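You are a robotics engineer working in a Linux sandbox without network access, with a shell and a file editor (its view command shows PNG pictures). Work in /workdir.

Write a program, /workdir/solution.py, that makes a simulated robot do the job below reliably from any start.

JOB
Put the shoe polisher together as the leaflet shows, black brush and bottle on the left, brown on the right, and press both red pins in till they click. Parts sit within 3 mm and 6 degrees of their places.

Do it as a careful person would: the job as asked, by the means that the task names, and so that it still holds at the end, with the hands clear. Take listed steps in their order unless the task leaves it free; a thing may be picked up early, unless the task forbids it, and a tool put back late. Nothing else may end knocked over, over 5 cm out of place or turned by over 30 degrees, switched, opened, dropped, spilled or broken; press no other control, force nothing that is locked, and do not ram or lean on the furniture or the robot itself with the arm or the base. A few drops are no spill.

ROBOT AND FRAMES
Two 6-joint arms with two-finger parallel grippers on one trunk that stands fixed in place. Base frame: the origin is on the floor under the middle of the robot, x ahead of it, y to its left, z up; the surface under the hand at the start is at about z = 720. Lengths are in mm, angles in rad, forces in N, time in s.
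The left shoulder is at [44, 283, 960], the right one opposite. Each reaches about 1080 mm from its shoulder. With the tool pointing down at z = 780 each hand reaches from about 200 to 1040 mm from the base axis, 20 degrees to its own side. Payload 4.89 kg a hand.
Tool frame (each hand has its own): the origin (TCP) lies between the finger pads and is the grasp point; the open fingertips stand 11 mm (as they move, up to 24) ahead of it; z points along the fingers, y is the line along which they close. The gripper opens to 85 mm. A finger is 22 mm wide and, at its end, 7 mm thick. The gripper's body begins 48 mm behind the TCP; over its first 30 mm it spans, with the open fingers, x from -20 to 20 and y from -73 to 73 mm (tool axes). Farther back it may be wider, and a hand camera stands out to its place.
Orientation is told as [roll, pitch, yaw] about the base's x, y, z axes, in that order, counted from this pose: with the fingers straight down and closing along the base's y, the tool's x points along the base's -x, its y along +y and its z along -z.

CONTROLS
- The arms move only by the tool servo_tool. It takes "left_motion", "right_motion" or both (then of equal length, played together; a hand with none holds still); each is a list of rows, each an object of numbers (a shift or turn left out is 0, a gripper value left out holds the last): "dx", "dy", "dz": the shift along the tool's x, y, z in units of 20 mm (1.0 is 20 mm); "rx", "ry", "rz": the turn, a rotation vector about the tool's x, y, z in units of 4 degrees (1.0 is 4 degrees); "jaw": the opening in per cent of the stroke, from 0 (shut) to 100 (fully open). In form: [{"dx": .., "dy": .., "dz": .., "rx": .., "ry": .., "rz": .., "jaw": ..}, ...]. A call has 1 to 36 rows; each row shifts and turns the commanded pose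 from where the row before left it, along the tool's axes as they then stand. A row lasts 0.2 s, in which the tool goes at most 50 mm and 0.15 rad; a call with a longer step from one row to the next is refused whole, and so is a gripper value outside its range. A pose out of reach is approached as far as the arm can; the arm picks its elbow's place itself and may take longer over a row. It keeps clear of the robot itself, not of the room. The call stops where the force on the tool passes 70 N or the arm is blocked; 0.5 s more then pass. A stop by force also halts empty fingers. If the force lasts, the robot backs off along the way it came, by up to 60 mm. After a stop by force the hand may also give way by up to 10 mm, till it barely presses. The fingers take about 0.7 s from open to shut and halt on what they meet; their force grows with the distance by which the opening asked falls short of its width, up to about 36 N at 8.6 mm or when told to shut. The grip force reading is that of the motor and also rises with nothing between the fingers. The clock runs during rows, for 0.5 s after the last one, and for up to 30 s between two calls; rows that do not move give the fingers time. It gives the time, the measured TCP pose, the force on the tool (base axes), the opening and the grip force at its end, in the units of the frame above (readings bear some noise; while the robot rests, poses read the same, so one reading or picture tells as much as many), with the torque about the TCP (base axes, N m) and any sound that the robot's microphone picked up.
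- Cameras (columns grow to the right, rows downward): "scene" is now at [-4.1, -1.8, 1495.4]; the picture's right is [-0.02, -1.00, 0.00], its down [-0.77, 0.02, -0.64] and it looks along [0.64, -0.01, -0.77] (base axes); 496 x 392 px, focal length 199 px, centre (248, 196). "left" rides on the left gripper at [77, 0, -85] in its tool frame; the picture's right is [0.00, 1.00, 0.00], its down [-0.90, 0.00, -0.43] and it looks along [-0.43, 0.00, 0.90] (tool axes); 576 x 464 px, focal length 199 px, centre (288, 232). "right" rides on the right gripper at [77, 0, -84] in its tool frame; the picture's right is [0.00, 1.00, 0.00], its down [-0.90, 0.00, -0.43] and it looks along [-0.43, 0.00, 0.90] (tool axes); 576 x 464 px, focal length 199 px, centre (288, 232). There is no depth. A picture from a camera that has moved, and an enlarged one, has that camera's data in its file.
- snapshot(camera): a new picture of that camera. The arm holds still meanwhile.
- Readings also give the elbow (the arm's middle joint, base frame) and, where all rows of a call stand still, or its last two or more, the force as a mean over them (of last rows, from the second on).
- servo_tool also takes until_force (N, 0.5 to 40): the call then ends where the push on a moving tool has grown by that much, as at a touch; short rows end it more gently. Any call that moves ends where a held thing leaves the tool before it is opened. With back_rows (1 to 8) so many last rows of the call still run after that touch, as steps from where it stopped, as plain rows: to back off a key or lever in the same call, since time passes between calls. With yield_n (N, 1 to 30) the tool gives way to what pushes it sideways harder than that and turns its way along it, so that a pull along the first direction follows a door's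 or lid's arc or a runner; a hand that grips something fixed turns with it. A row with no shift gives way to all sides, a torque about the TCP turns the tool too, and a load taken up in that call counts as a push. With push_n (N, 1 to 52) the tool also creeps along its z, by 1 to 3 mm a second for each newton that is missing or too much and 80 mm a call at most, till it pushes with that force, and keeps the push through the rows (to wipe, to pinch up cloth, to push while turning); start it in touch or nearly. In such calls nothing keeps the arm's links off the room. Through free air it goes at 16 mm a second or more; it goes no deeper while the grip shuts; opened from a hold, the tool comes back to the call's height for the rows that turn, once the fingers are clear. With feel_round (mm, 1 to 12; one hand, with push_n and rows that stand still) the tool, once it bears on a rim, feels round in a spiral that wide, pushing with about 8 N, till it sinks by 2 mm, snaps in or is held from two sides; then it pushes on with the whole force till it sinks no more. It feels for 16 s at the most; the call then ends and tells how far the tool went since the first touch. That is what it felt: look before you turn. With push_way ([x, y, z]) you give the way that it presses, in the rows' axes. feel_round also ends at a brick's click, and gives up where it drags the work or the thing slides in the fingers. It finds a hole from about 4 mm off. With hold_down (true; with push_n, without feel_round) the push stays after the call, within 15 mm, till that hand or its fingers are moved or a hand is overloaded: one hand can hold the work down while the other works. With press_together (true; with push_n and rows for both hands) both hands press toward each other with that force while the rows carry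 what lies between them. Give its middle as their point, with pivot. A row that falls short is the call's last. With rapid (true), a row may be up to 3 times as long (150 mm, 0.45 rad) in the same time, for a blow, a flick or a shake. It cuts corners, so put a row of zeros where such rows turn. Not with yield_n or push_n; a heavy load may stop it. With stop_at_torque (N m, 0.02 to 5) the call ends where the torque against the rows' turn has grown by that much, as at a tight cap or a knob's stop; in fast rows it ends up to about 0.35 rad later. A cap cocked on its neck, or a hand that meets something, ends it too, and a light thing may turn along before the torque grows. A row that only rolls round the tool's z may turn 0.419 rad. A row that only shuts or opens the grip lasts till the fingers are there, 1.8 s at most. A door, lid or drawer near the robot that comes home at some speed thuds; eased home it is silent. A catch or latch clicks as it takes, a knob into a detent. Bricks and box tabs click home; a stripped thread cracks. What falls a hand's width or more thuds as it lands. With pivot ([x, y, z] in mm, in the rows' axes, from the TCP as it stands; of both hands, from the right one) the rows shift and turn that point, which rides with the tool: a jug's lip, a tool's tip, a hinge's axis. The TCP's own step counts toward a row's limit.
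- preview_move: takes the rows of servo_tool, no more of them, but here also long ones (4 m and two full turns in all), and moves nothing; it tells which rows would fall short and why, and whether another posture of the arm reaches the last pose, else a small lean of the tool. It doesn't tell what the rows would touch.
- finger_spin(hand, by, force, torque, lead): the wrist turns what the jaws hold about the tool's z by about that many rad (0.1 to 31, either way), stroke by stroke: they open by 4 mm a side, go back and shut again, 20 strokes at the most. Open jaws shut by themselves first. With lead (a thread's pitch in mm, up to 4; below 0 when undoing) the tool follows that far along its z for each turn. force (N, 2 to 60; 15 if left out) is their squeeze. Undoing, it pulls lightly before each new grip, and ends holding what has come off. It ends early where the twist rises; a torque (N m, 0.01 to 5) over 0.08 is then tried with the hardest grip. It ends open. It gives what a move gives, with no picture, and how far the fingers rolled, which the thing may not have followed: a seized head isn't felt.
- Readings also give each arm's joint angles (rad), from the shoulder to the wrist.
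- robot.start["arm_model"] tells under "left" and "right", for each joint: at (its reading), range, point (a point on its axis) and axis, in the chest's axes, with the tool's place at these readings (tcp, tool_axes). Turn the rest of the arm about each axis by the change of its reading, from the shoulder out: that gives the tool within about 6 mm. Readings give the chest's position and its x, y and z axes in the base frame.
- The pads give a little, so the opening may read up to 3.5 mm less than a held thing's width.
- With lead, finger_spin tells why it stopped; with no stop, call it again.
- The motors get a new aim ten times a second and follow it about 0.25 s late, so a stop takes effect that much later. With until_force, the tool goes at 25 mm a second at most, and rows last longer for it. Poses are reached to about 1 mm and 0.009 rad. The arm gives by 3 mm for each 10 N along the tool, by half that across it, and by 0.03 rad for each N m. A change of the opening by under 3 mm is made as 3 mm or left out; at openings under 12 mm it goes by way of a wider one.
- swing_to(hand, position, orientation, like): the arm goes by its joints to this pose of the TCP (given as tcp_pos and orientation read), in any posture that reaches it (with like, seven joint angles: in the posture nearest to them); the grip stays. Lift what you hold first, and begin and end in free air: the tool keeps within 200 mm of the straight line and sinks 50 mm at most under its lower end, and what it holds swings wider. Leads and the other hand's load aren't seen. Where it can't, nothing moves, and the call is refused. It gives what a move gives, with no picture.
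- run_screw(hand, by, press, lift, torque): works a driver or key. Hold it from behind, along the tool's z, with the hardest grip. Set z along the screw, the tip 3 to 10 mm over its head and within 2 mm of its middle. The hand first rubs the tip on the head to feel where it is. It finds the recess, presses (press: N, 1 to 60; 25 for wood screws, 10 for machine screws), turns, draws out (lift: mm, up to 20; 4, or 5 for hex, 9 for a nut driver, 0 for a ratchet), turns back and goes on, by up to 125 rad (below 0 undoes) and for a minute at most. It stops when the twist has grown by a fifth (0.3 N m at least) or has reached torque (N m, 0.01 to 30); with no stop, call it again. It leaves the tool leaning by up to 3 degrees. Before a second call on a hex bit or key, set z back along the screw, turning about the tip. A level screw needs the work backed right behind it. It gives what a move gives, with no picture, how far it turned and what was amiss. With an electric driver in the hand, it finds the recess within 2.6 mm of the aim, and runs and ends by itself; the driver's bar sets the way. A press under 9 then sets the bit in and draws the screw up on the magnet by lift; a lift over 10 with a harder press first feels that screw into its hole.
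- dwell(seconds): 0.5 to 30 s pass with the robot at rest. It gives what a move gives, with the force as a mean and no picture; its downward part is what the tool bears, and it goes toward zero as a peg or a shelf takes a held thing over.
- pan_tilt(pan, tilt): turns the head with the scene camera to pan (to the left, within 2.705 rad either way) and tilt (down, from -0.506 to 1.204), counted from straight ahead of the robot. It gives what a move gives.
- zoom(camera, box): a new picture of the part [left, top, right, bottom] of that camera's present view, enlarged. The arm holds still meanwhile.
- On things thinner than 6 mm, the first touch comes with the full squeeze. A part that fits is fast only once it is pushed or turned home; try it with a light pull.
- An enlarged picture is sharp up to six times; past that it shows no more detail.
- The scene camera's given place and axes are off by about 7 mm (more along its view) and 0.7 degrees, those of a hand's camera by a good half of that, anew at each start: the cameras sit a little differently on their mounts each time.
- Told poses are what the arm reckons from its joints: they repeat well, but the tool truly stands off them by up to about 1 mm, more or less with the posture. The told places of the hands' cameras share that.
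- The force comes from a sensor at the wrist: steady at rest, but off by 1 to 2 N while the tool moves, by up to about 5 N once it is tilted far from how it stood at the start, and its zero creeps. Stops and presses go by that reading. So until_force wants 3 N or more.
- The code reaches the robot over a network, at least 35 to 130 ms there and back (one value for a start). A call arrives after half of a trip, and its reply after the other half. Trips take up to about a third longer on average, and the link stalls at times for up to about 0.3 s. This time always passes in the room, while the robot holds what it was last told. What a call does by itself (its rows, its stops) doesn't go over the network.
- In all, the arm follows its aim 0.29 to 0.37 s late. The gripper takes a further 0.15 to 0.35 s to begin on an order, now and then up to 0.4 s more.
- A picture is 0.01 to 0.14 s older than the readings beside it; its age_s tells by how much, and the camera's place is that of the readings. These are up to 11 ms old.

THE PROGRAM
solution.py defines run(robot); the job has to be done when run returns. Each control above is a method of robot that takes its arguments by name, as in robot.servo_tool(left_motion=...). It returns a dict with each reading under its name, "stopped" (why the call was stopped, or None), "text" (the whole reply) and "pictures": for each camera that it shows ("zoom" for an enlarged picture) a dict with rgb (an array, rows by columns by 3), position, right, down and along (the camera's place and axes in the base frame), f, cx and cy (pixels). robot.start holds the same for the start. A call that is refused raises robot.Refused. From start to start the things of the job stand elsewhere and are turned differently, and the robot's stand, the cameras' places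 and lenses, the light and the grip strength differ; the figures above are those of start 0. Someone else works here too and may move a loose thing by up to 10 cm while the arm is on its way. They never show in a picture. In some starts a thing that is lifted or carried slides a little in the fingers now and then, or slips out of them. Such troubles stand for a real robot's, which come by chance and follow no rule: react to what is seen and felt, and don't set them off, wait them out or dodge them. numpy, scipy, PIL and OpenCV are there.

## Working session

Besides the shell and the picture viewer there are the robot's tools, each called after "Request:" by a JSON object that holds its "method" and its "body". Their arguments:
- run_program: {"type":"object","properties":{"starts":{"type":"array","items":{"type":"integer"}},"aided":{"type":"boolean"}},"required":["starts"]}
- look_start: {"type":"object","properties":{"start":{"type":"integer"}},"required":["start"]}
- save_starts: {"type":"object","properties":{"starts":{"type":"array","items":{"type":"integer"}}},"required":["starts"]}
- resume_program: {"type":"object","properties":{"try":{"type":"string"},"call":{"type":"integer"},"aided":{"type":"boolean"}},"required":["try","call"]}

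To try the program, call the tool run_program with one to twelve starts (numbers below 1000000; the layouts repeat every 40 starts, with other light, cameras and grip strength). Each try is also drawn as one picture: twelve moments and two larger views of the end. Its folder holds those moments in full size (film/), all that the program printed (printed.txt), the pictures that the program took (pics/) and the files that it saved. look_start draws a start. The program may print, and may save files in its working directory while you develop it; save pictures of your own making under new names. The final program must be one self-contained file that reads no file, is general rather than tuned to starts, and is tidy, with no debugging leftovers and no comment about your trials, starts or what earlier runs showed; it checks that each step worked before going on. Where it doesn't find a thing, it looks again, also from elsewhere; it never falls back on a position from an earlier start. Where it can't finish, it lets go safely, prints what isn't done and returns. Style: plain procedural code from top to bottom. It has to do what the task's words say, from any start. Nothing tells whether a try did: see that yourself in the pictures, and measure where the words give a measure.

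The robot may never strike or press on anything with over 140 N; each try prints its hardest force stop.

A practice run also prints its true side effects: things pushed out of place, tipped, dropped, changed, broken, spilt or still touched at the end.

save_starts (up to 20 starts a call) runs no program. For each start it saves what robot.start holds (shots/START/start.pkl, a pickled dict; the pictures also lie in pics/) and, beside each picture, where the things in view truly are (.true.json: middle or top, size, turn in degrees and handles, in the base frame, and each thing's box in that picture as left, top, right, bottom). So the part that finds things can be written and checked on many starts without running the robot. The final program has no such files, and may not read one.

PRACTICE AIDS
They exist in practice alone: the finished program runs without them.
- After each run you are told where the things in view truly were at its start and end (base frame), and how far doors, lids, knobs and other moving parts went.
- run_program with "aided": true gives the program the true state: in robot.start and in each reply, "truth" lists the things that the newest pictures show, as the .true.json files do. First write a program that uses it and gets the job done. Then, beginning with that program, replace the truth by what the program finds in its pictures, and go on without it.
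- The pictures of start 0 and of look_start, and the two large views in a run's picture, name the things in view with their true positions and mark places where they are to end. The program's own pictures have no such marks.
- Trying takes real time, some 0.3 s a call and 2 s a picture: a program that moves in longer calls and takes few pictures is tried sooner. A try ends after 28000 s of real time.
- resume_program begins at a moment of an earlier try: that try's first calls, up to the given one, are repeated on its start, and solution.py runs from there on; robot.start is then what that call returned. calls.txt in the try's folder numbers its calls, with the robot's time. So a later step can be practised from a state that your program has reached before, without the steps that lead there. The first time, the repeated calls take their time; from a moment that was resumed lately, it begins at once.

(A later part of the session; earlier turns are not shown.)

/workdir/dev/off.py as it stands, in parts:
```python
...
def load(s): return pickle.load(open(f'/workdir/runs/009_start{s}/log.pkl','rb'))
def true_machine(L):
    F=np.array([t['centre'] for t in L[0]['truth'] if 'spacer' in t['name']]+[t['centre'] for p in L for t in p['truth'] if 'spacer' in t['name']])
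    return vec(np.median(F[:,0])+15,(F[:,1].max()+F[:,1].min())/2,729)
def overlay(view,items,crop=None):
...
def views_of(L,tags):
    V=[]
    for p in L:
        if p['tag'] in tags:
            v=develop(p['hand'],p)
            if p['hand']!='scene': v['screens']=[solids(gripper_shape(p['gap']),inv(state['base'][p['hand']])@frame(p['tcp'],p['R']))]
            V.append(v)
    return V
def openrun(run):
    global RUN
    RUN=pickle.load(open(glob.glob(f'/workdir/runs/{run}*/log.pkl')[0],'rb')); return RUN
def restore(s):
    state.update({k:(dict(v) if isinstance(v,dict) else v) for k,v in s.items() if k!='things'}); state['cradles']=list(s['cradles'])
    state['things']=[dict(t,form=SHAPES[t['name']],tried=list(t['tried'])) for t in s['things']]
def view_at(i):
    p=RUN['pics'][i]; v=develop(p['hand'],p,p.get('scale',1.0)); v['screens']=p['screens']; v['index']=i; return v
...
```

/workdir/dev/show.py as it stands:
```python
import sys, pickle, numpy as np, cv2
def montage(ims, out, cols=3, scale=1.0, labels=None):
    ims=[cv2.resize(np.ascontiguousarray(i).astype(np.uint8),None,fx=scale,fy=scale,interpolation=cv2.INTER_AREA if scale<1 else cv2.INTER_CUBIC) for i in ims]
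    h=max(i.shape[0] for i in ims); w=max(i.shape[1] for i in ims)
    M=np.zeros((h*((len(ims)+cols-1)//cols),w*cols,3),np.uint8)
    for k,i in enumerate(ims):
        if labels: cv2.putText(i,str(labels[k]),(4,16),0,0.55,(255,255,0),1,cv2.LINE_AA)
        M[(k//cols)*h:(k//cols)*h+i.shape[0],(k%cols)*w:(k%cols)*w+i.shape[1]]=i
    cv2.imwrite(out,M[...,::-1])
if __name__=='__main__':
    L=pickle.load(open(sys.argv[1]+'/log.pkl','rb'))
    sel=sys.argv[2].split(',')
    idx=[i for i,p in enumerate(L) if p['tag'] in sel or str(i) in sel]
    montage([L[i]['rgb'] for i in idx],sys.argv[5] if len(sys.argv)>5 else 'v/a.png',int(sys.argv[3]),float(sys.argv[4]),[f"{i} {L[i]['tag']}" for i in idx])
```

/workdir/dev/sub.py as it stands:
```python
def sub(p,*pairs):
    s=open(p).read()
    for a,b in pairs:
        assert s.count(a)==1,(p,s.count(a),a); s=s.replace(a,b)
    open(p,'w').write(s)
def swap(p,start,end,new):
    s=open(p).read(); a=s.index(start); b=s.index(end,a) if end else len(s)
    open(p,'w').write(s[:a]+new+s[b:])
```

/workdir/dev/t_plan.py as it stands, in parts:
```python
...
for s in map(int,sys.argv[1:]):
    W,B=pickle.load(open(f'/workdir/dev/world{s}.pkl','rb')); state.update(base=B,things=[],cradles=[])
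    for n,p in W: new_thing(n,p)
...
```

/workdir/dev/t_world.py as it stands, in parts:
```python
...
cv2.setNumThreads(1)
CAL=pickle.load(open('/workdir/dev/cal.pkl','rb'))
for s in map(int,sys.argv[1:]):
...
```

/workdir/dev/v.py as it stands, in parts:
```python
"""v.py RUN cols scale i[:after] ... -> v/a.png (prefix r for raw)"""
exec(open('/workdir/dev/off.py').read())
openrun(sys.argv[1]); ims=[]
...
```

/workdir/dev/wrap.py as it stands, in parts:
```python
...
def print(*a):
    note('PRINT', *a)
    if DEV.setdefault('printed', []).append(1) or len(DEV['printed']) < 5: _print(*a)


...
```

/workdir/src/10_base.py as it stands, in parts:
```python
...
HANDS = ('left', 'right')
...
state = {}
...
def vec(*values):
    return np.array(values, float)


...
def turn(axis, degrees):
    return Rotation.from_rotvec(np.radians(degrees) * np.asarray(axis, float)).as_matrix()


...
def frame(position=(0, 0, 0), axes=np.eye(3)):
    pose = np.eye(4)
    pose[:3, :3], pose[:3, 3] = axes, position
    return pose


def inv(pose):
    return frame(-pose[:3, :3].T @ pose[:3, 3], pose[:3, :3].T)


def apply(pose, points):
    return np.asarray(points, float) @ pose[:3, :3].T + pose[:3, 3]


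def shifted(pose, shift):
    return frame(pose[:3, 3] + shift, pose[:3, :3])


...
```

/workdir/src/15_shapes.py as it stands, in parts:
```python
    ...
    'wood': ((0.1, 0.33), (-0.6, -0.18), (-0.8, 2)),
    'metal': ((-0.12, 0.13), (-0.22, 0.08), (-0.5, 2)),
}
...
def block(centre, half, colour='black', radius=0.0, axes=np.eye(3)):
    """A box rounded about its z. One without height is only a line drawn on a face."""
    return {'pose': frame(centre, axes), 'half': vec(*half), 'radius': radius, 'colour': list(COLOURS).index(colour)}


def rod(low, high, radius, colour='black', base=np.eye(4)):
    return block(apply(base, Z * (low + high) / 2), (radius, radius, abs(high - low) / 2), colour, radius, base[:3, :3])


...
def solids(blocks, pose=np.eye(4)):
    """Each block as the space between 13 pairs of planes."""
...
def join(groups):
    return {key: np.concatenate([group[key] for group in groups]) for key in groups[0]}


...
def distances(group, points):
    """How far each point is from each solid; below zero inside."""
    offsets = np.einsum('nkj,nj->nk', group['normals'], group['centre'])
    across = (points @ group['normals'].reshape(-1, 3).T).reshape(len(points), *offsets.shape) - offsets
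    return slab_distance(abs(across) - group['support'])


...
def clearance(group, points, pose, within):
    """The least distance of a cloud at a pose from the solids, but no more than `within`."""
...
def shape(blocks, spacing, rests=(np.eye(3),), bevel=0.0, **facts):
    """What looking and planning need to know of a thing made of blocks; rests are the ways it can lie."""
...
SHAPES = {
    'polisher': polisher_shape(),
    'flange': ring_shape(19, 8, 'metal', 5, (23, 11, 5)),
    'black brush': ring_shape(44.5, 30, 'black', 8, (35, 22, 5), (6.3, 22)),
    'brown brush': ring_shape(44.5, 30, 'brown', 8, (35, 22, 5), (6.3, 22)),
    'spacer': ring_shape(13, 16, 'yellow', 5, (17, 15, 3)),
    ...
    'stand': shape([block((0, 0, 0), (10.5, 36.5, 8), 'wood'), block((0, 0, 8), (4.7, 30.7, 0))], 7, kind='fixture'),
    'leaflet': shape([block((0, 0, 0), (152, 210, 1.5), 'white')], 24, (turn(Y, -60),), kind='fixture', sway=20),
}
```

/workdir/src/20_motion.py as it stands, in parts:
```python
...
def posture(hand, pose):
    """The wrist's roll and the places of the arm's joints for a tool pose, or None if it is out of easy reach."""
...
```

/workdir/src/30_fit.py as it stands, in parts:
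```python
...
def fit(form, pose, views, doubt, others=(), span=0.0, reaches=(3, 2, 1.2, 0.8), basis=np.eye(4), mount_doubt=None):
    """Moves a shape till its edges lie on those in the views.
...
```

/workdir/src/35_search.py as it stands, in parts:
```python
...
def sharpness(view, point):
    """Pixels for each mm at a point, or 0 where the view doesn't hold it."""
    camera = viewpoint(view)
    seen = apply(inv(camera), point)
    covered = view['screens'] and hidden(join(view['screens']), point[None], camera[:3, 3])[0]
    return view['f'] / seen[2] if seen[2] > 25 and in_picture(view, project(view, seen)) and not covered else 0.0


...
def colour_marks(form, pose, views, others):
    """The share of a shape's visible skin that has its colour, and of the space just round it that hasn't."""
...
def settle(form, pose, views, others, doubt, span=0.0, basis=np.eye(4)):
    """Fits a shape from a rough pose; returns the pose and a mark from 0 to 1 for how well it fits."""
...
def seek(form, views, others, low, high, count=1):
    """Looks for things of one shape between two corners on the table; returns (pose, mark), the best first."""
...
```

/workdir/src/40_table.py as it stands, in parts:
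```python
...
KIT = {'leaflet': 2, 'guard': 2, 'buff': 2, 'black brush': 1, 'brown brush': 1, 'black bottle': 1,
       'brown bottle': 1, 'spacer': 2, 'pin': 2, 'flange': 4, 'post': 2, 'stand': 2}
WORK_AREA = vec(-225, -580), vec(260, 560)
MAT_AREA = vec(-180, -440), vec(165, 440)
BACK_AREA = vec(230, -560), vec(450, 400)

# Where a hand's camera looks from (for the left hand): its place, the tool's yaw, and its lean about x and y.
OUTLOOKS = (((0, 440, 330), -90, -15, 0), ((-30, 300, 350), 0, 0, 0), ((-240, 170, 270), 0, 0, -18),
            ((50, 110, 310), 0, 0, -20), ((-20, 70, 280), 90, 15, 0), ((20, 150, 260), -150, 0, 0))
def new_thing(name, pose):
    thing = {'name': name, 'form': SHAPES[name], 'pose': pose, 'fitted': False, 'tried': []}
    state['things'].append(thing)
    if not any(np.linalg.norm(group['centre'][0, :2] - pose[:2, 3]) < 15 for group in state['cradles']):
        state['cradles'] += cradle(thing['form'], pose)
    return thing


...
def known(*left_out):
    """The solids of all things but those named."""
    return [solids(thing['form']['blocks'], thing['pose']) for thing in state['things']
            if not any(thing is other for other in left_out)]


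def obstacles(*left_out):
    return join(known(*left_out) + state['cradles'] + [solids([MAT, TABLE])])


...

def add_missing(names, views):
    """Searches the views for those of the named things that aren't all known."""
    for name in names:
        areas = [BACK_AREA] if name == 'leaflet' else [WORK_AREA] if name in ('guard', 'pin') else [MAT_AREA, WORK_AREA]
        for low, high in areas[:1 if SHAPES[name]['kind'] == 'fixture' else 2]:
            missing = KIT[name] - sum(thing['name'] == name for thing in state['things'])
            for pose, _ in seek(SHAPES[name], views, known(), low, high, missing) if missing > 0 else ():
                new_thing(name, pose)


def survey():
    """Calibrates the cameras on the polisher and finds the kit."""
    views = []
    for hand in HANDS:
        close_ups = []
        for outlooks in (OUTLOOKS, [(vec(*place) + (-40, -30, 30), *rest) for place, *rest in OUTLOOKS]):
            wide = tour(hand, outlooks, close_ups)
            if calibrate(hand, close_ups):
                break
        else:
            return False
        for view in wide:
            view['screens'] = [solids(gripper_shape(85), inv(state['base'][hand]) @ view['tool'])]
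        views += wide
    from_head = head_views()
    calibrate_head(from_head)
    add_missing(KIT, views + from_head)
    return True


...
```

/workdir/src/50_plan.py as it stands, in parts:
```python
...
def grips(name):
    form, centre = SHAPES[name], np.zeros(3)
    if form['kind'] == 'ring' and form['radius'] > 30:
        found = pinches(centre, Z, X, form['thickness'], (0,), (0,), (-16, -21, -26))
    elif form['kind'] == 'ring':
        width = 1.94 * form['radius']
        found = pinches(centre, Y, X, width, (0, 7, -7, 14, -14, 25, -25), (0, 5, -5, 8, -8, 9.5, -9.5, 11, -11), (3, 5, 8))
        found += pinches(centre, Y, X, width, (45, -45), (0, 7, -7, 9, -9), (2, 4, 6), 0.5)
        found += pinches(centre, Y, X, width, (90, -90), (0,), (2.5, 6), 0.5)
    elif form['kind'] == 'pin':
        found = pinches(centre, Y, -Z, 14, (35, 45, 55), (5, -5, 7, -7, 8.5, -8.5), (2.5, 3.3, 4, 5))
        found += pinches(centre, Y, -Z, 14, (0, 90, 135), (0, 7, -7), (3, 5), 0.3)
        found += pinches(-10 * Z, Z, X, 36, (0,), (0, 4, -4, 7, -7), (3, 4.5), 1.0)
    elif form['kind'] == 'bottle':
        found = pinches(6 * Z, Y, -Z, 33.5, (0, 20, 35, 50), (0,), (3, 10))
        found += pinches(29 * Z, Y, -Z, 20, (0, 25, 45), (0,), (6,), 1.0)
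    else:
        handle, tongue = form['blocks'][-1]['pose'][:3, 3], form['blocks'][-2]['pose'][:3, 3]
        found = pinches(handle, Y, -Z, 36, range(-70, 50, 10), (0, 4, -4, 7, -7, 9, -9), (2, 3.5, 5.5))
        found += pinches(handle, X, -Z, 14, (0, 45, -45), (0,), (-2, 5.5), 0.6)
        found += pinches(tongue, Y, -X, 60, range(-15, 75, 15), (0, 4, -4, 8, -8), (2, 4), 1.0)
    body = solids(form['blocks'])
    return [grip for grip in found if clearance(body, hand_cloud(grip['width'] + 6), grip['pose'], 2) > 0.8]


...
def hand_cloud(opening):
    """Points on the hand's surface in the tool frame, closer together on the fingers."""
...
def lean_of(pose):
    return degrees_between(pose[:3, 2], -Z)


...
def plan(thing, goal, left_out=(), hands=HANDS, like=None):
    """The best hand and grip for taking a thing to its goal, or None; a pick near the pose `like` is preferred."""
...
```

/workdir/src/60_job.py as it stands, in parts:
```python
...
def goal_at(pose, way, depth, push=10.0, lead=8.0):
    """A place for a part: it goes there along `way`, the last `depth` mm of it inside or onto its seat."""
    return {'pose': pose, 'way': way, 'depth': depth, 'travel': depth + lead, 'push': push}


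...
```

View /workdir/v/a.png

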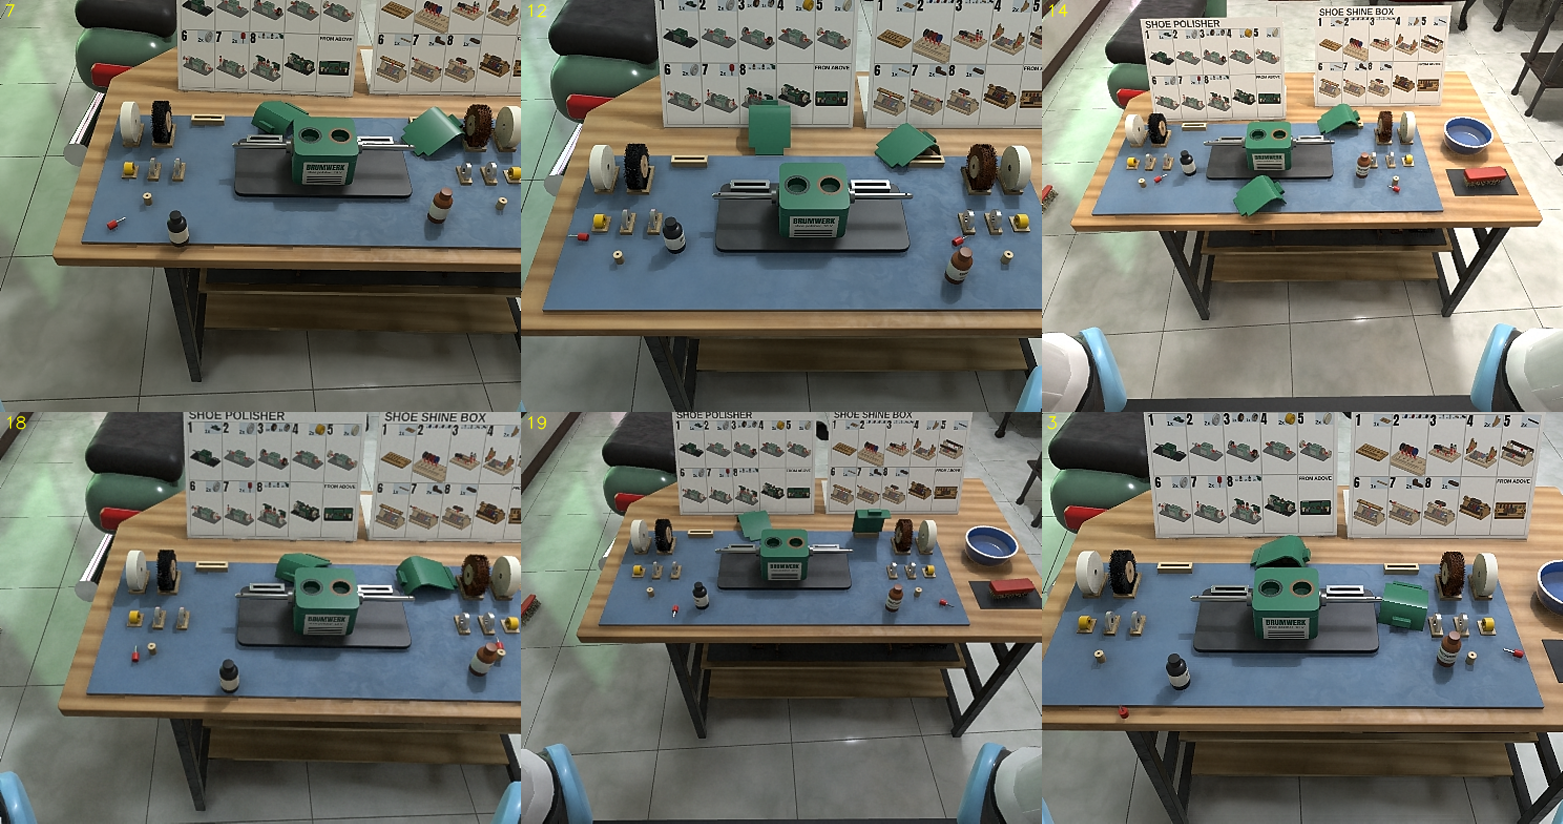

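```bash
cd /workdir; cat > dev/t_dbg.py <<'E'
exec(open('/workdir/dev/off.py').read())
for s in (7,12,14,18,19):
    W,B=pickle.load(open(f'/workdir/dev/world{s}.pkl','rb')); state.update(base=B,things=[],cradles=[])
    for n,p in W: new_thing(n,p)
    L=load(s); M=true_machine(L)
    print(s,{tuple((vec(*t['centre'])-M).round().tolist())+(t['yaw'],t['tilt']) for p in L for t in p['truth'] if 'guard' in t['name']})
    for t in state['things']:
        if t['name']=='guard' and t['pose'][0,3]>135 and t['pose'][1,3]>-210:
            j=plan(t,goal_at(shifted(t['pose'],150*Z),-Z,0))
            print('   guard',t['pose'][:3,3].round(),j and (j['hand'],round(j['cost'],1),round(lean_of(j['pick']))))
            around=obstacles(t); R={}
            for g in grips('guard'):
                T=t['pose']@g['pose']; lean=lean_of(T)
                if lean>75: continue
                c=clearance(around,hand_cloud(g['width']),T,8); reach=[h[0] for h in HANDS if posture(h,T)]
                key=(g['width'],round(lean),round(T[0,2],1)); R[key]=max(R.get(key,(-99,)),(bool(reach),round(c,1),''.join(reach)))
            print('     ',[(k,float(v[1]),v[2]) for k,v in R.items()].__repr__().replace('np.float64','').replace(' ',''))
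E
OMP_NUM_THREADS=1 timeout 300 python3 dev/t_dbg.py
```

```text
7 {(154.0, 79.0, 3.0, -130.0, 60), (97.0, -250.0, 15.0, 29.0, 60)}
   guard [154.  78.   3.] ('left', np.float64(1.4), 20)
      [((36,70,(0.7)),-24.1,'l'),((36,60,(0.7)),-4.4,'lr'),((36,50,(0.6)),4.6,'lr'),((36,40,(0.5)),0.6,'lr'),((36,30,(0.4)),1.5,'lr'),((36,20,(0.3)),4.0,'lr'),((14,60,(0.7)),-6.2,'lr'),((60,15,(-0.2)),0.4,''),((60,30,(-0.4)),-2.1,''),((60,45,(-0.5)),-4.9,''),((60,60,(-0.7)),-1.4,''),((60,75,(-0.7)),-11.4,'')]
12 {(231.0, 79.0, 23.0, 90.0, 48), (183.0, -213.0, 5.0, 29.0, 68)}
   guard [192.  82.  54.] None
      [((36,50,(0.8)),-7.4,'lr'),((36,60,(0.9)),-19.2,'lr'),((36,70,(0.9)),-26.2,'lr')]
14 {(153.0, -207.0, 16.0, 9.0, 57), (-149.0, 20.0, 7.0, 27.0, 65)}
   guard [ 153. -206.   15.] None
      [((36,66,(-0.1)),-13.8,''),((36,56,(-0.1)),-12.2,''),((36,46,(-0.1)),-6.1,''),((36,36,(-0.1)),-2.3,''),((36,26,(-0.1)),3.8,''),((36,16,(-0.0)),8.0,''),((14,56,(-0.1)),8.0,''),((60,19,(0.0)),-1.2,''),((60,34,(0.1)),-4.2,''),((60,49,(0.1)),-5.3,'l'),((60,64,(0.1)),-5.6,'')]
18 {(113.0, -239.0, 10.0, -175.0, 68), (139.0, 32.0, 10.0, -127.0, 59)}
   guard [138.  32.  10.] None
      [((36,68,(0.7)),-11.6,'l'),((36,59,(0.6)),-12.4,'r'),((36,49,(0.5)),-13.6,'r'),((36,39,(0.4)),-13.8,'r'),((36,30,(0.3)),-13.7,'lr'),((36,21,(0.1)),-11.6,'lr'),((14,59,(0.6)),-7.8,'lr'),((60,21,(-0.4)),-2.0,''),((60,34,(-0.5)),-5.3,''),((60,48,(-0.7)),-7.9,''),((60,63,(-0.8)),-1.5,'')]
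19 {(119.0, -243.0, 60.0, -90.0, 2), (187.0, 86.0, 2.0, 107.0, 69)}
   guard [186.  86.   2.] None
      [((36,70,(-0.9)),-1.5,''),((36,60,(-0.8)),-1.5,''),((36,50,(-0.7)),-1.5,''),((36,40,(-0.6)),-1.5,''),((36,30,(-0.5)),-1.5,''),((14,70,(-0.9)),-15.6,''),((60,5,(0.1)),2.7,''),((60,20,(0.3)),-10.6,'l'),((60,35,(0.6)),-27.3,'l'),((60,50,(0.7)),-38.3,'lr'),((60,65,(0.9)),-39.7,'lr')]
```

```bash
cd /workdir; python3 - <<'E'
exec(open('dev/sub.py').read())
sub('src/50_plan.py',("range(-70, 50, 10), (0, 4, -4, 7, -7, 9, -9), (2, 3.5, 5.5))","range(-30, 91, 10), (0, 4, -4, 7, -7, 9, -9), (2, 3.5, 5.5))"),
("range(-15, 75, 15), (0, 4, -4, 8, -8), (2, 4), 1.0)","range(-20, 71, 10), (0, 4, -4, 8, -8), (0, 2, 4), 1.0)"))
s=open('dev/t_dbg.py').read()
s=s.replace("    for t in state['things']:\n","""    if s==12:
        t=[t for t in state['things'] if t['name']=='guard' and t['pose'][1,3]>0][0]; t['pose']=frame((231,79,23),turn(Z,180)@turn(Y,-48))
    for t in state['things']:
""",1)
s=s.replace("R[key]=max(R.get(key,(-99,)),(bool(reach),round(c,1),''.join(reach)))","""pts=apply(T,hand_cloud(g['width'])['bunches'].reshape(-1,3)); D=distances(around,pts); a,b=np.unravel_index(D.argmin(),D.shape); R[key]=max(R.get(key,(-99,)),(bool(reach),round(c,1),''.join(reach)+(str(around['centre'][b].astype(int).tolist())+str(int(apply(inv(T),pts[a])[2])) if c<0 and reach else '')))""").replace("lean>75","lean>52")
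open('dev/t_dbg.py','w').write(s)
E
OMP_NUM_THREADS=1 timeout 300 python3 dev/t_dbg.py
```

```text
7 {(154.0, 79.0, 3.0, -130.0, 60), (97.0, -250.0, 15.0, 29.0, 60)}
   guard [154.  78.   3.] ('left', np.float64(1.2), 10)
      [((36,50,(0.6)),4.6,'lr'),((36,40,(0.5)),0.6,'lr'),((36,30,(0.4)),1.5,'lr'),((36,20,(0.3)),4.0,'lr'),((36,10,(0.1)),3.5,'lr'),((36,0,(0.0)),4.5,'lr'),((36,10,(-0.1)),6.8,''),((36,20,(-0.3)),7.9,''),((36,30,(-0.4)),8.0,''),((60,10,(-0.1)),1.9,''),((60,20,(-0.3)),0.7,''),((60,30,(-0.4)),-0.3,''),((60,40,(-0.5)),-1.3,''),((60,50,(-0.6)),-1.3,'')]
12 {(231.0, 79.0, 23.0, 90.0, 48), (183.0, -213.0, 5.0, 29.0, 68)}
   guard [231.  79.  23.] ('left', np.float64(2.1), 32)
      [((36,48,(-0.7)),-1.5,''),((36,38,(-0.6)),-1.4,''),((36,28,(-0.5)),-1.5,''),((36,18,(-0.3)),-1.4,''),((36,8,(-0.1)),-1.4,''),((36,2,(0.0)),-1.4,''),((36,12,(0.2)),-1.3,'lr[341,105,127]23'),((36,22,(0.4)),-1.3,'lr[341,105,127]23'),((36,32,(0.5)),1.1,'lr'),((36,42,(0.7)),3.9,'lr'),((14,48,(-0.7)),-1.4,''),((60,22,(0.4)),0.4,'lr'),((60,32,(0.5)),-1.9,'lr[-10,0,-4]19'),((60,42,(0.7)),-3.4,'lr[-10,0,-4]17'),((60,52,(0.8)),-8.0,'lr[0,0,54]-139')]
14 {(153.0, -207.0, 16.0, 9.0, 57), (-149.0, 20.0, 7.0, 27.0, 65)}
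   guard [ 153. -206.   15.] None
      [((36,46,(-0.1)),-6.1,''),((36,36,(-0.1)),-2.3,''),((36,26,(-0.1)),3.8,''),((36,16,(-0.0)),8.0,''),((36,6,(-0.0)),8.0,''),((36,4,(0.0)),8.0,''),((36,14,(0.0)),8.0,''),((36,24,(0.1)),8.0,''),((36,34,(0.1)),8.0,''),((60,14,(0.0)),1.9,''),((60,24,(0.1)),-0.6,''),((60,34,(0.1)),-2.9,''),((60,44,(0.1)),-4.4,'l[-10,0,-4]19')]
18 {(113.0, -239.0, 10.0, -175.0, 68), (139.0, 32.0, 10.0, -127.0, 59)}
   guard [138.  32.  10.] ('right', np.float64(1.4), 17)
      [((36,49,(0.5)),-13.6,'r[0,0,54]-34'),((36,39,(0.4)),-13.8,'r[0,0,54]-34'),((36,30,(0.3)),-13.7,'lr[0,0,54]-34'),((36,21,(0.1)),-11.6,'lr[0,0,54]-34'),((36,14,(-0.0)),-7.4,'lr[0,0,54]-34'),((36,12,(-0.1)),-2.3,'lr[0,0,54]-34'),((36,17,(-0.3)),2.9,'lr'),((36,25,(-0.4)),8.0,'r'),((36,34,(-0.5)),8.0,'r'),((60,17,(-0.3)),1.1,'r'),((60,25,(-0.4)),-1.4,''),((60,34,(-0.5)),-3.7,''),((60,43,(-0.6)),-1.5,'')]
19 {(119.0, -243.0, 60.0, -90.0, 2), (187.0, 86.0, 2.0, 107.0, 69)}
   guard [186.  86.   2.] None
      [((36,50,(-0.7)),-1.5,''),((36,40,(-0.6)),-1.5,''),((36,30,(-0.5)),-1.5,''),((36,20,(-0.3)),-1.4,''),((36,10,(-0.2)),-0.7,''),((36,0,(0.0)),0.4,''),((36,10,(0.2)),2.2,''),((36,20,(0.3)),4.3,''),((60,0,(0.0)),6.0,''),((60,10,(0.2)),3.3,'l'),((60,20,(0.3)),-10.6,'l[0,0,54]-83'),((60,30,(0.5)),-14.3,'l[0,0,54]-90'),((60,40,(0.6)),-27.0,'l[0,0,54]-102'),((60,50,(0.7)),-38.3,'lr[0,0,54]-115')]
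```

```bash
cd /workdir; cat > dev/t_dbg.py <<'E'
exec(open('/workdir/dev/off.py').read())
CAL=pickle.load(open('/workdir/dev/cal.pkl','rb'))
ims=[]
for s in (1,7,14,18):
    L=load(s); M=true_machine(L); state.update(base=CAL[s][0],mount=CAL[s][1],things=[],cradles=[])
    W,B=pickle.load(open(f'/workdir/dev/world{s}.pkl','rb')); state['base']=B
    for n,p in W:
        if n!='stand': new_thing(n,p)
    V=views_of(L,['wide']); state['trace']=[]
    print(s,[(p[:3,3].round(),round(m,2)) for p,m in seek(SHAPES['stand'],V,known(),*MAT_AREA,2)]); print('  ',str(state['trace']).replace('array','').replace('np.float64','').replace('np.','').replace(' ',''))
    for y in (243,-243):
        P=frame((145,y,8)); near=sorted(V,key=lambda v:-sharpness(v,P[:3,3]))[:4]
        p,sup,_=fit(SHAPES['stand'],P,near,(2,2,2,2,2,2),known()); print('    ',p[:3,3],round(sup,2),np.round(colour_marks(SHAPES['stand'],p,near,known()),2))
        ims.append(overlay(near[0],[(SHAPES['stand'],p)],300))
montage(ims,'/workdir/v/a.png',4,1.0)
E
OMP_NUM_THREADS=1 timeout 300 python3 dev/t_dbg.py
```

```text
1 []
   [(([156.,-229.,8.]),(0.42),([199.,-242.,11.]),0.19,False_,3),(([156.,231.,8.]),(0.4),([178.,243.,12.]),0.35,False_,1),(([156.,-267.,8.]),(0.39),([198.,-286.,12.]),0.23,False_,3),(([156.,270.,8.]),(0.36),([183.,256.,9.]),0.3,False_,-4),(([-27.,385.,8.]),(0.23),([-23.,368.,6.]),0.32,False_,-3),(([-180.,433.,8.]),(0.23),([-165.,460.,7.]),0.46,False_,-1),(([-180.,-440.,8.]),(0.22),([-158.,-459.,8.]),0.38,False_,0)]
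     [145.18 242.89   7.6 ] 0.84 [0.49 0.76]
     [ 145.43 -242.48    7.27] 0.85 [0.5  0.76]
7 []
   [(([156.,231.,8.]),(0.36),([180.,259.,7.]),0.33,False_,-2),(([156.,-219.,8.]),(0.35),([201.,-183.,11.]),0.14,False_,1),(([156.,270.,8.]),(0.34),([180.,256.,7.]),0.34,False_,-3),(([156.,-258.,8.]),(0.31),([200.,-217.,12.]),0.18,False_,2),(([-27.,385.,8.]),(0.23),([-6.,368.,8.]),0.34,False_,-2),(([156.,-382.,8.]),(0.22),([194.,-378.,8.]),0.07,False_,-1),(([-27.,337.,8.]),(0.22),([-24.,368.,6.]),0.34,False_,-4)]
     [144.98 242.8    7.81] 0.84 [0.42 0.76]
     [ 144.7  -243.29    8.17] 0.7 [0. 0.]
14 [(array([145., 243.,   7.]), 0.64)]
   [(([156.,231.,8.]),(0.33),([145.,243.,7.]),0.64,False_,-1),(([-180.,-440.,8.]),(0.23),([-163.,-459.,10.]),0.49,False_,0),(([2.,-440.,8.]),(0.23),([9.,-460.,7.]),0.34,False_,-1),(([-27.,385.,8.]),(0.22),([-6.,368.,8.]),0.31,False_,0),(([156.,-277.,8.]),(0.21),([196.,-308.,13.]),0.12,False_,5),(([-27.,289.,8.]),(0.2),([-23.,313.,6.]),0.35,False_,-2),(([-27.,-344.,8.]),(0.19),([-23.,-369.,6.]),0.29,False_,-2)]
     [145.35 243.37   7.37] 0.87 [0.47 0.98]
     [ 145.28 -242.34    7.58] 0.72 [0.14 0.9 ]
18 []
   [(([156.,222.,8.]),(0.41),([182.,198.,5.]),0.34,False_,-4),(([156.,260.,8.]),(0.37),([180.,247.,9.]),0.34,False_,0),(([156.,-277.,8.]),(0.33),([197.,-304.,13.]),0.08,False_,3),(([156.,-200.,8.]),(0.31),([189.,-204.,7.]),0.15,False_,-4),(([156.,-239.,8.]),(0.25),([201.,-284.,6.]),0.14,False_,-3),(([-27.,385.,8.]),(0.23),([-5.,369.,7.]),0.34,False_,-2),(([-180.,-440.,8.]),(0.23),([-159.,-461.,6.]),0.4,False_,-2)]
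     [145.2  242.77   7.66] 0.82 [0.47 0.77]
     [ 145. -243.    8.] 0.0 [0. 0.]
```

View /workdir/v/a.png

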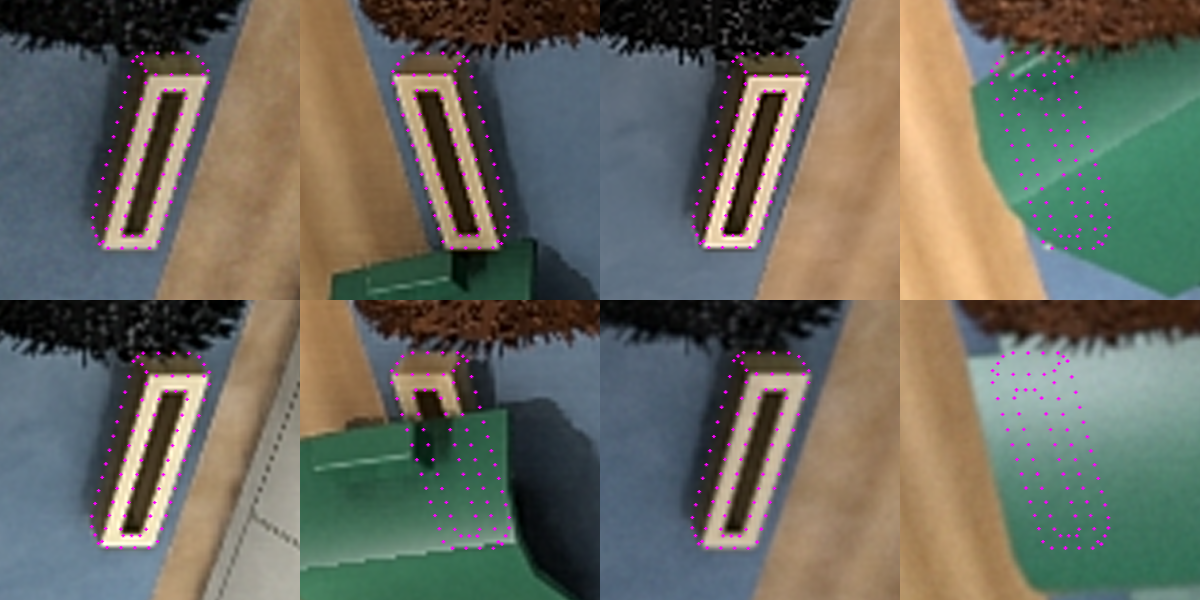

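```bash
cd /workdir; python3 - <<'E'
import json,glob,numpy as np
for s in range(20):
    T=[]
    for f in glob.glob(f'shots/{s}/pics/*.true.json'):
        d=json.load(open(f)); T+=d if isinstance(d,list) else d.get('things',d)
    sp={tuple(t['centre']) for t in T if 'spacer' in t['name']}
    fl=np.array(list(sp))
    M=np.array([fl[0,0]+15,fl[:,1].mean() if len(fl)==2 else np.nan,729]) if len(fl) else None
    o={(t['name'],tuple((np.array(t['centre'])-M).round().tolist()),tuple(t.get('size',[])),t['yaw']) for t in T if not any(k in t['name'] for k in ('flange','wheel','spacer','buff','guard','bottle','pin'))}
    print(s,M,o)
E
```

```text
0 [600. -70. 729.] set()
1 [700.  30. 729.] set()
2 [700. -70. 729.] set()
3 [650.  30. 729.] set()
4 [600.  30. 729.] set()
5 [750.  80. 729.] set()
6 [650. -70. 729.] set()
7 [ 750. -120.  729.] set()
8 [ 701.  -119.5  729. ] set()
9 [750.  30. 729.] set()
10 [700.  80. 729.] set()
11 [750.  80. 729.] set()
12 [600. -70. 729.] set()
13 [ 600. -120.  729.] set()
14 [800.  80. 729.] set()
15 [700.  30. 729.] set()
16 [750.  30. 729.] set()
17 [650. -20. 729.] set()
18 [ 650. -120.  729.] set()
19 [800. -20. 729.] set()
```

```bash
cd /workdir; python3 - <<'E'
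import sys,glob,json; sys.path.insert(0,'dev')
from show import *
ims=[]
MS={0:(600,-70),1:(700,30),2:(700,-70),3:(650,30),4:(600,30),5:(750,80),6:(650,-70),7:(750,-120),8:(700,-120),9:(750,30),10:(700,80),11:(750,80),12:(600,-70),13:(600,-120),14:(800,80),15:(700,30),16:(750,30),17:(650,-20),18:(650,-120),19:(800,-20)}
for s in range(20):
    p=pickle.load(open(f'shots/{s}/start.pkl','rb'))['pictures']
    best=None
    for cam in ('right',):
        q=p[cam]; g=np.stack(np.meshgrid(np.linspace(-400,-760,240),np.linspace(260,-220,320)),-1)
        P=np.dstack([g[...,1]+MS[s][0],g[...,0]+MS[s][1],np.full(g.shape[:2],735.)])-q['position']
        z=P@q['along']; u=q['cx']+q['f']*(P@q['right'])/z; v=q['cy']+q['f']*(P@q['down'])/z
        ims.append(cv2.remap(np.asarray(q['rgb']),u.astype('f'),v.astype('f'),cv2.INTER_LINEAR))
montage(ims,'v/a.png',7,0.85,list(range(20)))
E
```

```text
(no output)
```

View /workdir/v/a.png

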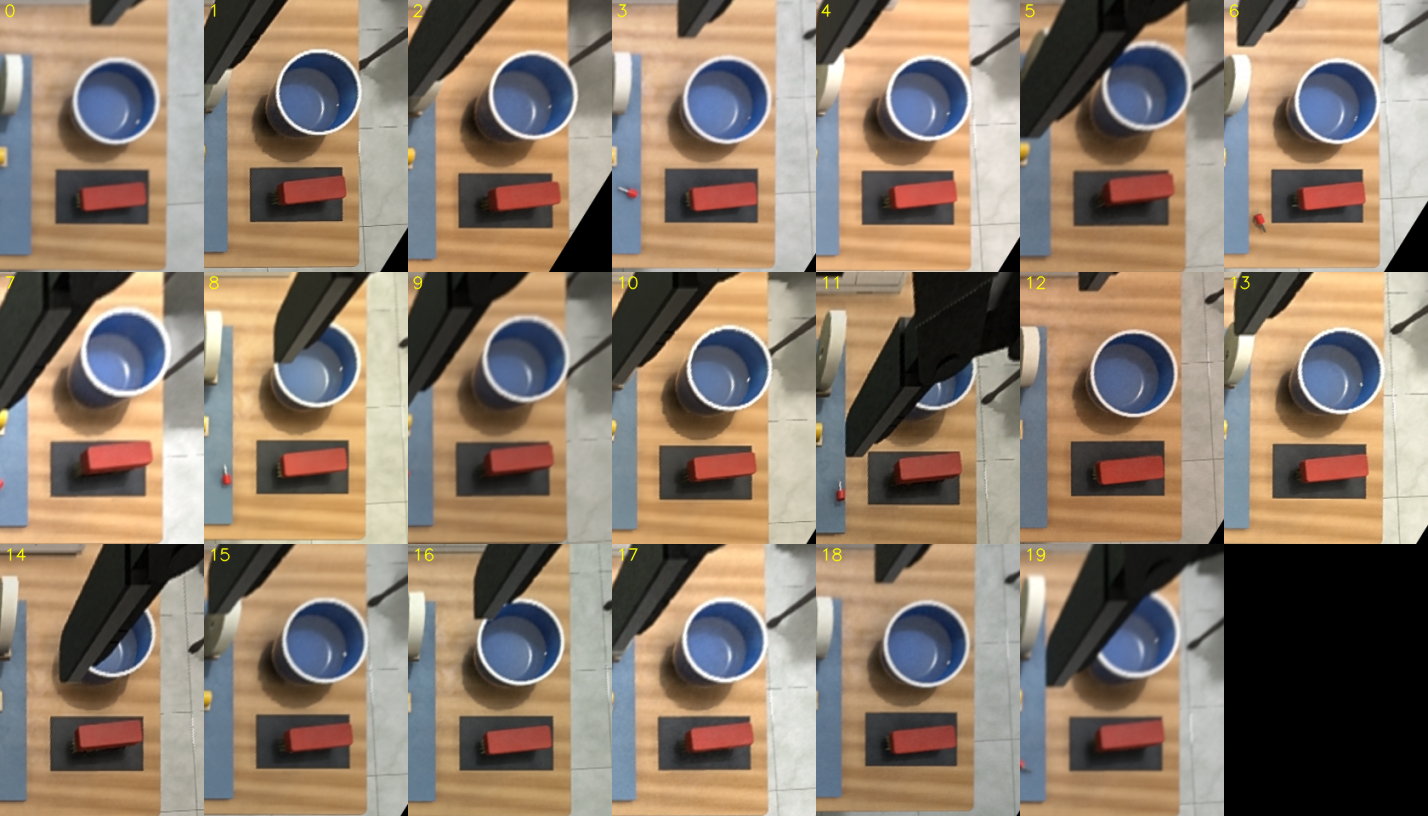

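```bash
cd /workdir; python3 - <<'E'
exec(open('dev/sub.py').read())
sub('src/15_shapes.py',("    'metal': ((-0.12","    'blue': ((-2, -0.2), (0.27, 2), (-3, 2)),\n    'metal': ((-0.12"),
("    'leaflet': shape(","""    'bowl': shape([rod(0, 28, 64, 'blue'), rod(-28, 0, 54, 'blue')], 14, kind='fixture'),
    'nail brush': shape([block((0, 0, 12), (18, 50, 8), 'red', 5), block((0, 0, -8), (15, 46, 12))], 10, kind='fixture'),
    'leaflet': shape("""))
sub('src/40_table.py',("'brown bottle': 1, 'spacer': 2,","'brown bottle': 1, 'bowl': 1, 'nail brush': 1, 'spacer': 2,"),
("BACK_AREA =","TABLE_AREA = vec(-225, -700), vec(260, 700)\nBACK_AREA ="))
swap('src/40_table.py',"def add_missing(","def survey(",'''def missing(name):
    return KIT[name] - sum(thing['name'] == name for thing in state['things'])


def add_missing(names, views):
    """Searches the views for those of the named things that aren't all known."""
    behind_mat = [solids([block((270, 0, 8), (100, 600, 8))])]
    for name in names:
        for low, high in AREAS.get(name, [MAT_AREA, WORK_AREA]):
            others = known() + behind_mat * (name == 'stand')
            for pose, _ in seek(SHAPES[name], views, others, low, high, missing(name)) if missing(name) > 0 else ():
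                new_thing(name, pose)


''')
sub('src/40_table.py',("\n# Where a hand's","""AREAS = {'leaflet': [BACK_AREA], 'guard': [WORK_AREA], 'pin': [WORK_AREA], 'bowl': [TABLE_AREA],
         'nail brush': [TABLE_AREA], 'post': [MAT_AREA], 'stand': [MAT_AREA]}

# Where a hand's"""))
E
cat > dev/t_dbg.py <<'E'
exec(open('/workdir/dev/off.py').read())
ims=[]
for run in ('011','013'):
    openrun(run); restore(RUN['plans'][0]); V=[view_at(i) for i,p in enumerate(RUN['pics'][:29]) if i>0 and (p['hand']=='scene' or p['f']<290)]
    for v in V:
        if v['camera']!='scene': v['screens']=[]
    state['trace']=[]; add_missing(['bowl','nail brush'],V); print(len(V),str(state['trace']).replace('array','').replace('np.float64','').replace('np.','').replace(' ',''))
    for t in state['things'][-2:]:
        for v in sorted(V,key=lambda v:-sharpness(v,t['pose'][:3,3]))[:3]: ims.append(overlay(v,[(t['form'],t['pose'])],250))
montage(ims,'/workdir/v/a.png',6,1.0)
CAL=pickle.load(open('/workdir/dev/cal.pkl','rb'))
for s in (1,7,14,18):
    L=load(s); M=true_machine(L); state.update(base=CAL[s][0],mount=CAL[s][1],things=[],cradles=[])
    W,B=pickle.load(open(f'/workdir/dev/world{s}.pkl','rb')); state['base']=B
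    for n,p in W:
        if n!='stand': new_thing(n,p)
    add_missing(['stand'],views_of(L,['wide'])); print(s,[t['pose'][:3,3] for t in state['things'] if t['name']=='stand'])
E
OMP_NUM_THREADS=1 timeout 300 python3 dev/t_dbg.py
```

```text
20 [(([89.,-648.,28.]),(0.32),([65.,-571.,17.]),0.43,False_,-13),(([72.,-560.,28.]),(0.23),([67.,-574.,17.]),0.42,False_,-12),(([142.,-595.,28.]),(0.21),([67.,-574.,17.]),0.42,False_,-12),(([19.,-613.,28.]),(0.12),([66.,-571.,18.]),0.43,False_,-12),(([-86.,-589.,20.]),(0.46),([-85.,-579.,9.]),0.67,False_,-11),(([-86.,-311.,20.]),(0.13),([-21.,-323.,21.]),0.06,False_,0),(([-100.,411.,20.]),(0.13),([-48.,392.,18.]),0.05,False_,-5)]
20 [(([89.,-648.,28.]),(0.32),([68.,-574.,16.]),0.46,False_,-13),(([72.,-560.,28.]),(0.23),([66.,-566.,21.]),0.4,False_,-8),(([142.,-595.,28.]),(0.21),([65.,-566.,21.]),0.39,False_,-8),(([19.,-613.,28.]),(0.12),([67.,-574.,17.]),0.46,False_,-12),(([-86.,-589.,20.]),(0.46),([-85.,-579.,9.]),0.66,False_,-11),(([-86.,-311.,20.]),(0.14),([-22.,-331.,17.]),0.04,False_,-4),(([-100.,411.,20.]),(0.13),([-48.,393.,17.]),0.05,False_,-6)]
1 [array([145.23, 242.89,   7.64]), array([ 145.03, -242.45,    7.38])]
7 [array([144.98, 242.77,   7.83])]
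14 [array([141.03, 243.33,  10.19])]
18 [array([145.32, 242.77,   7.65])]
```

View /workdir/v/a.png

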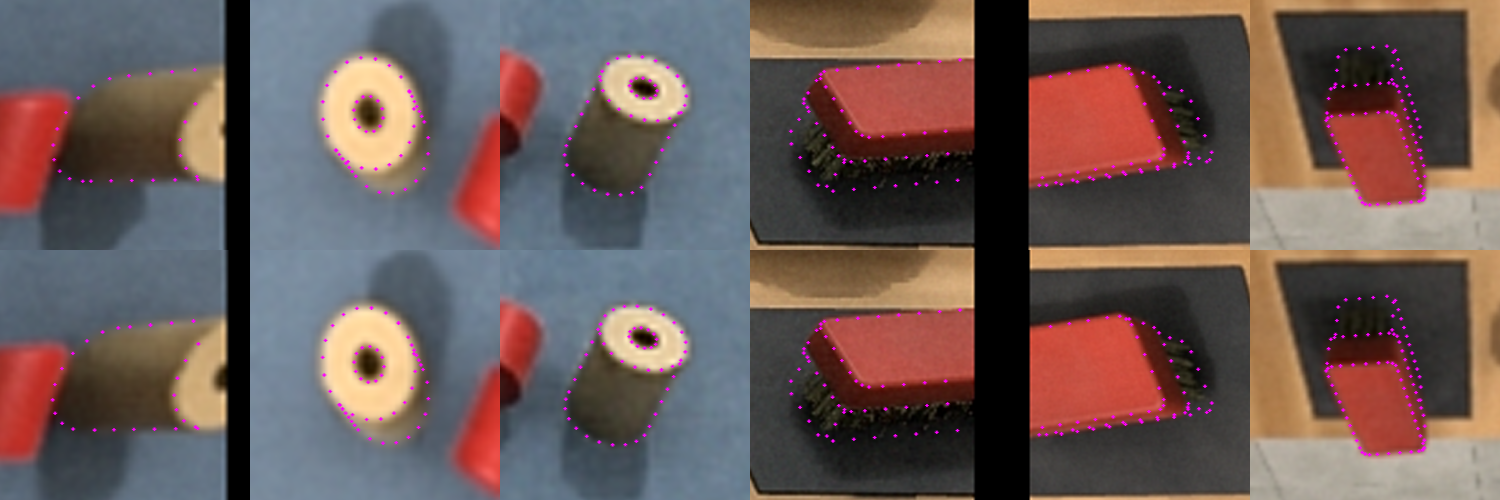

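```bash
cd /workdir; cat > dev/t_dbg.py <<'E'
exec(open('/workdir/dev/off.py').read())
openrun('013'); restore(RUN['plans'][0]); V=[view_at(i) for i,p in enumerate(RUN['pics'][:29]) if i>0 and (p['hand']=='scene' or p['f']<290)]
for v in V:
    if v['camera']!='scene': v['screens']=[]
P=vec(67,-574,20); near=sorted(V,key=lambda v:-sharpness(v,P))[:4]; R=[]
for r in (60,62,64,66,68):
  for h in (50,58,66,74):
    for r2 in (40,48):
        f=shape([rod(h/2-10,h/2,r,'blue'),rod(-h/2,h/2-10,r2,'blue')],14,kind='fixture')
        p,m=settle(f,frame((67,-577,h/2-9)),near,known(),(5,5,0.5,.5,.5,.5),span=10); R.append((m,r,h,r2,p,f))
R.sort(key=lambda r:-r[0])
for r in R[:6]: print(np.round(r[:4],2),r[4][:3,3])
montage([overlay(v,[(R[0][5],R[0][4])],300) for v in near],'/workdir/v/a.png',4,1.0)
E
OMP_NUM_THREADS=1 timeout 300 python3 dev/t_dbg.py
```

```text
[ 0.5 64.  50.  48. ] [  70.43 -576.1    16.1 ]
[ 0.48 64.   50.   40.  ] [  70.45 -575.99   16.1 ]
[ 0.48 62.   50.   40.  ] [  70.82 -574.19   16.42]
[ 0.47 62.   58.   40.  ] [  67.4  -568.57   20.26]
[ 0.46 62.   50.   48.  ] [  71.1  -574.19   16.42]
[ 0.45 66.   58.   40.  ] [  68.48 -572.37   19.69]
```

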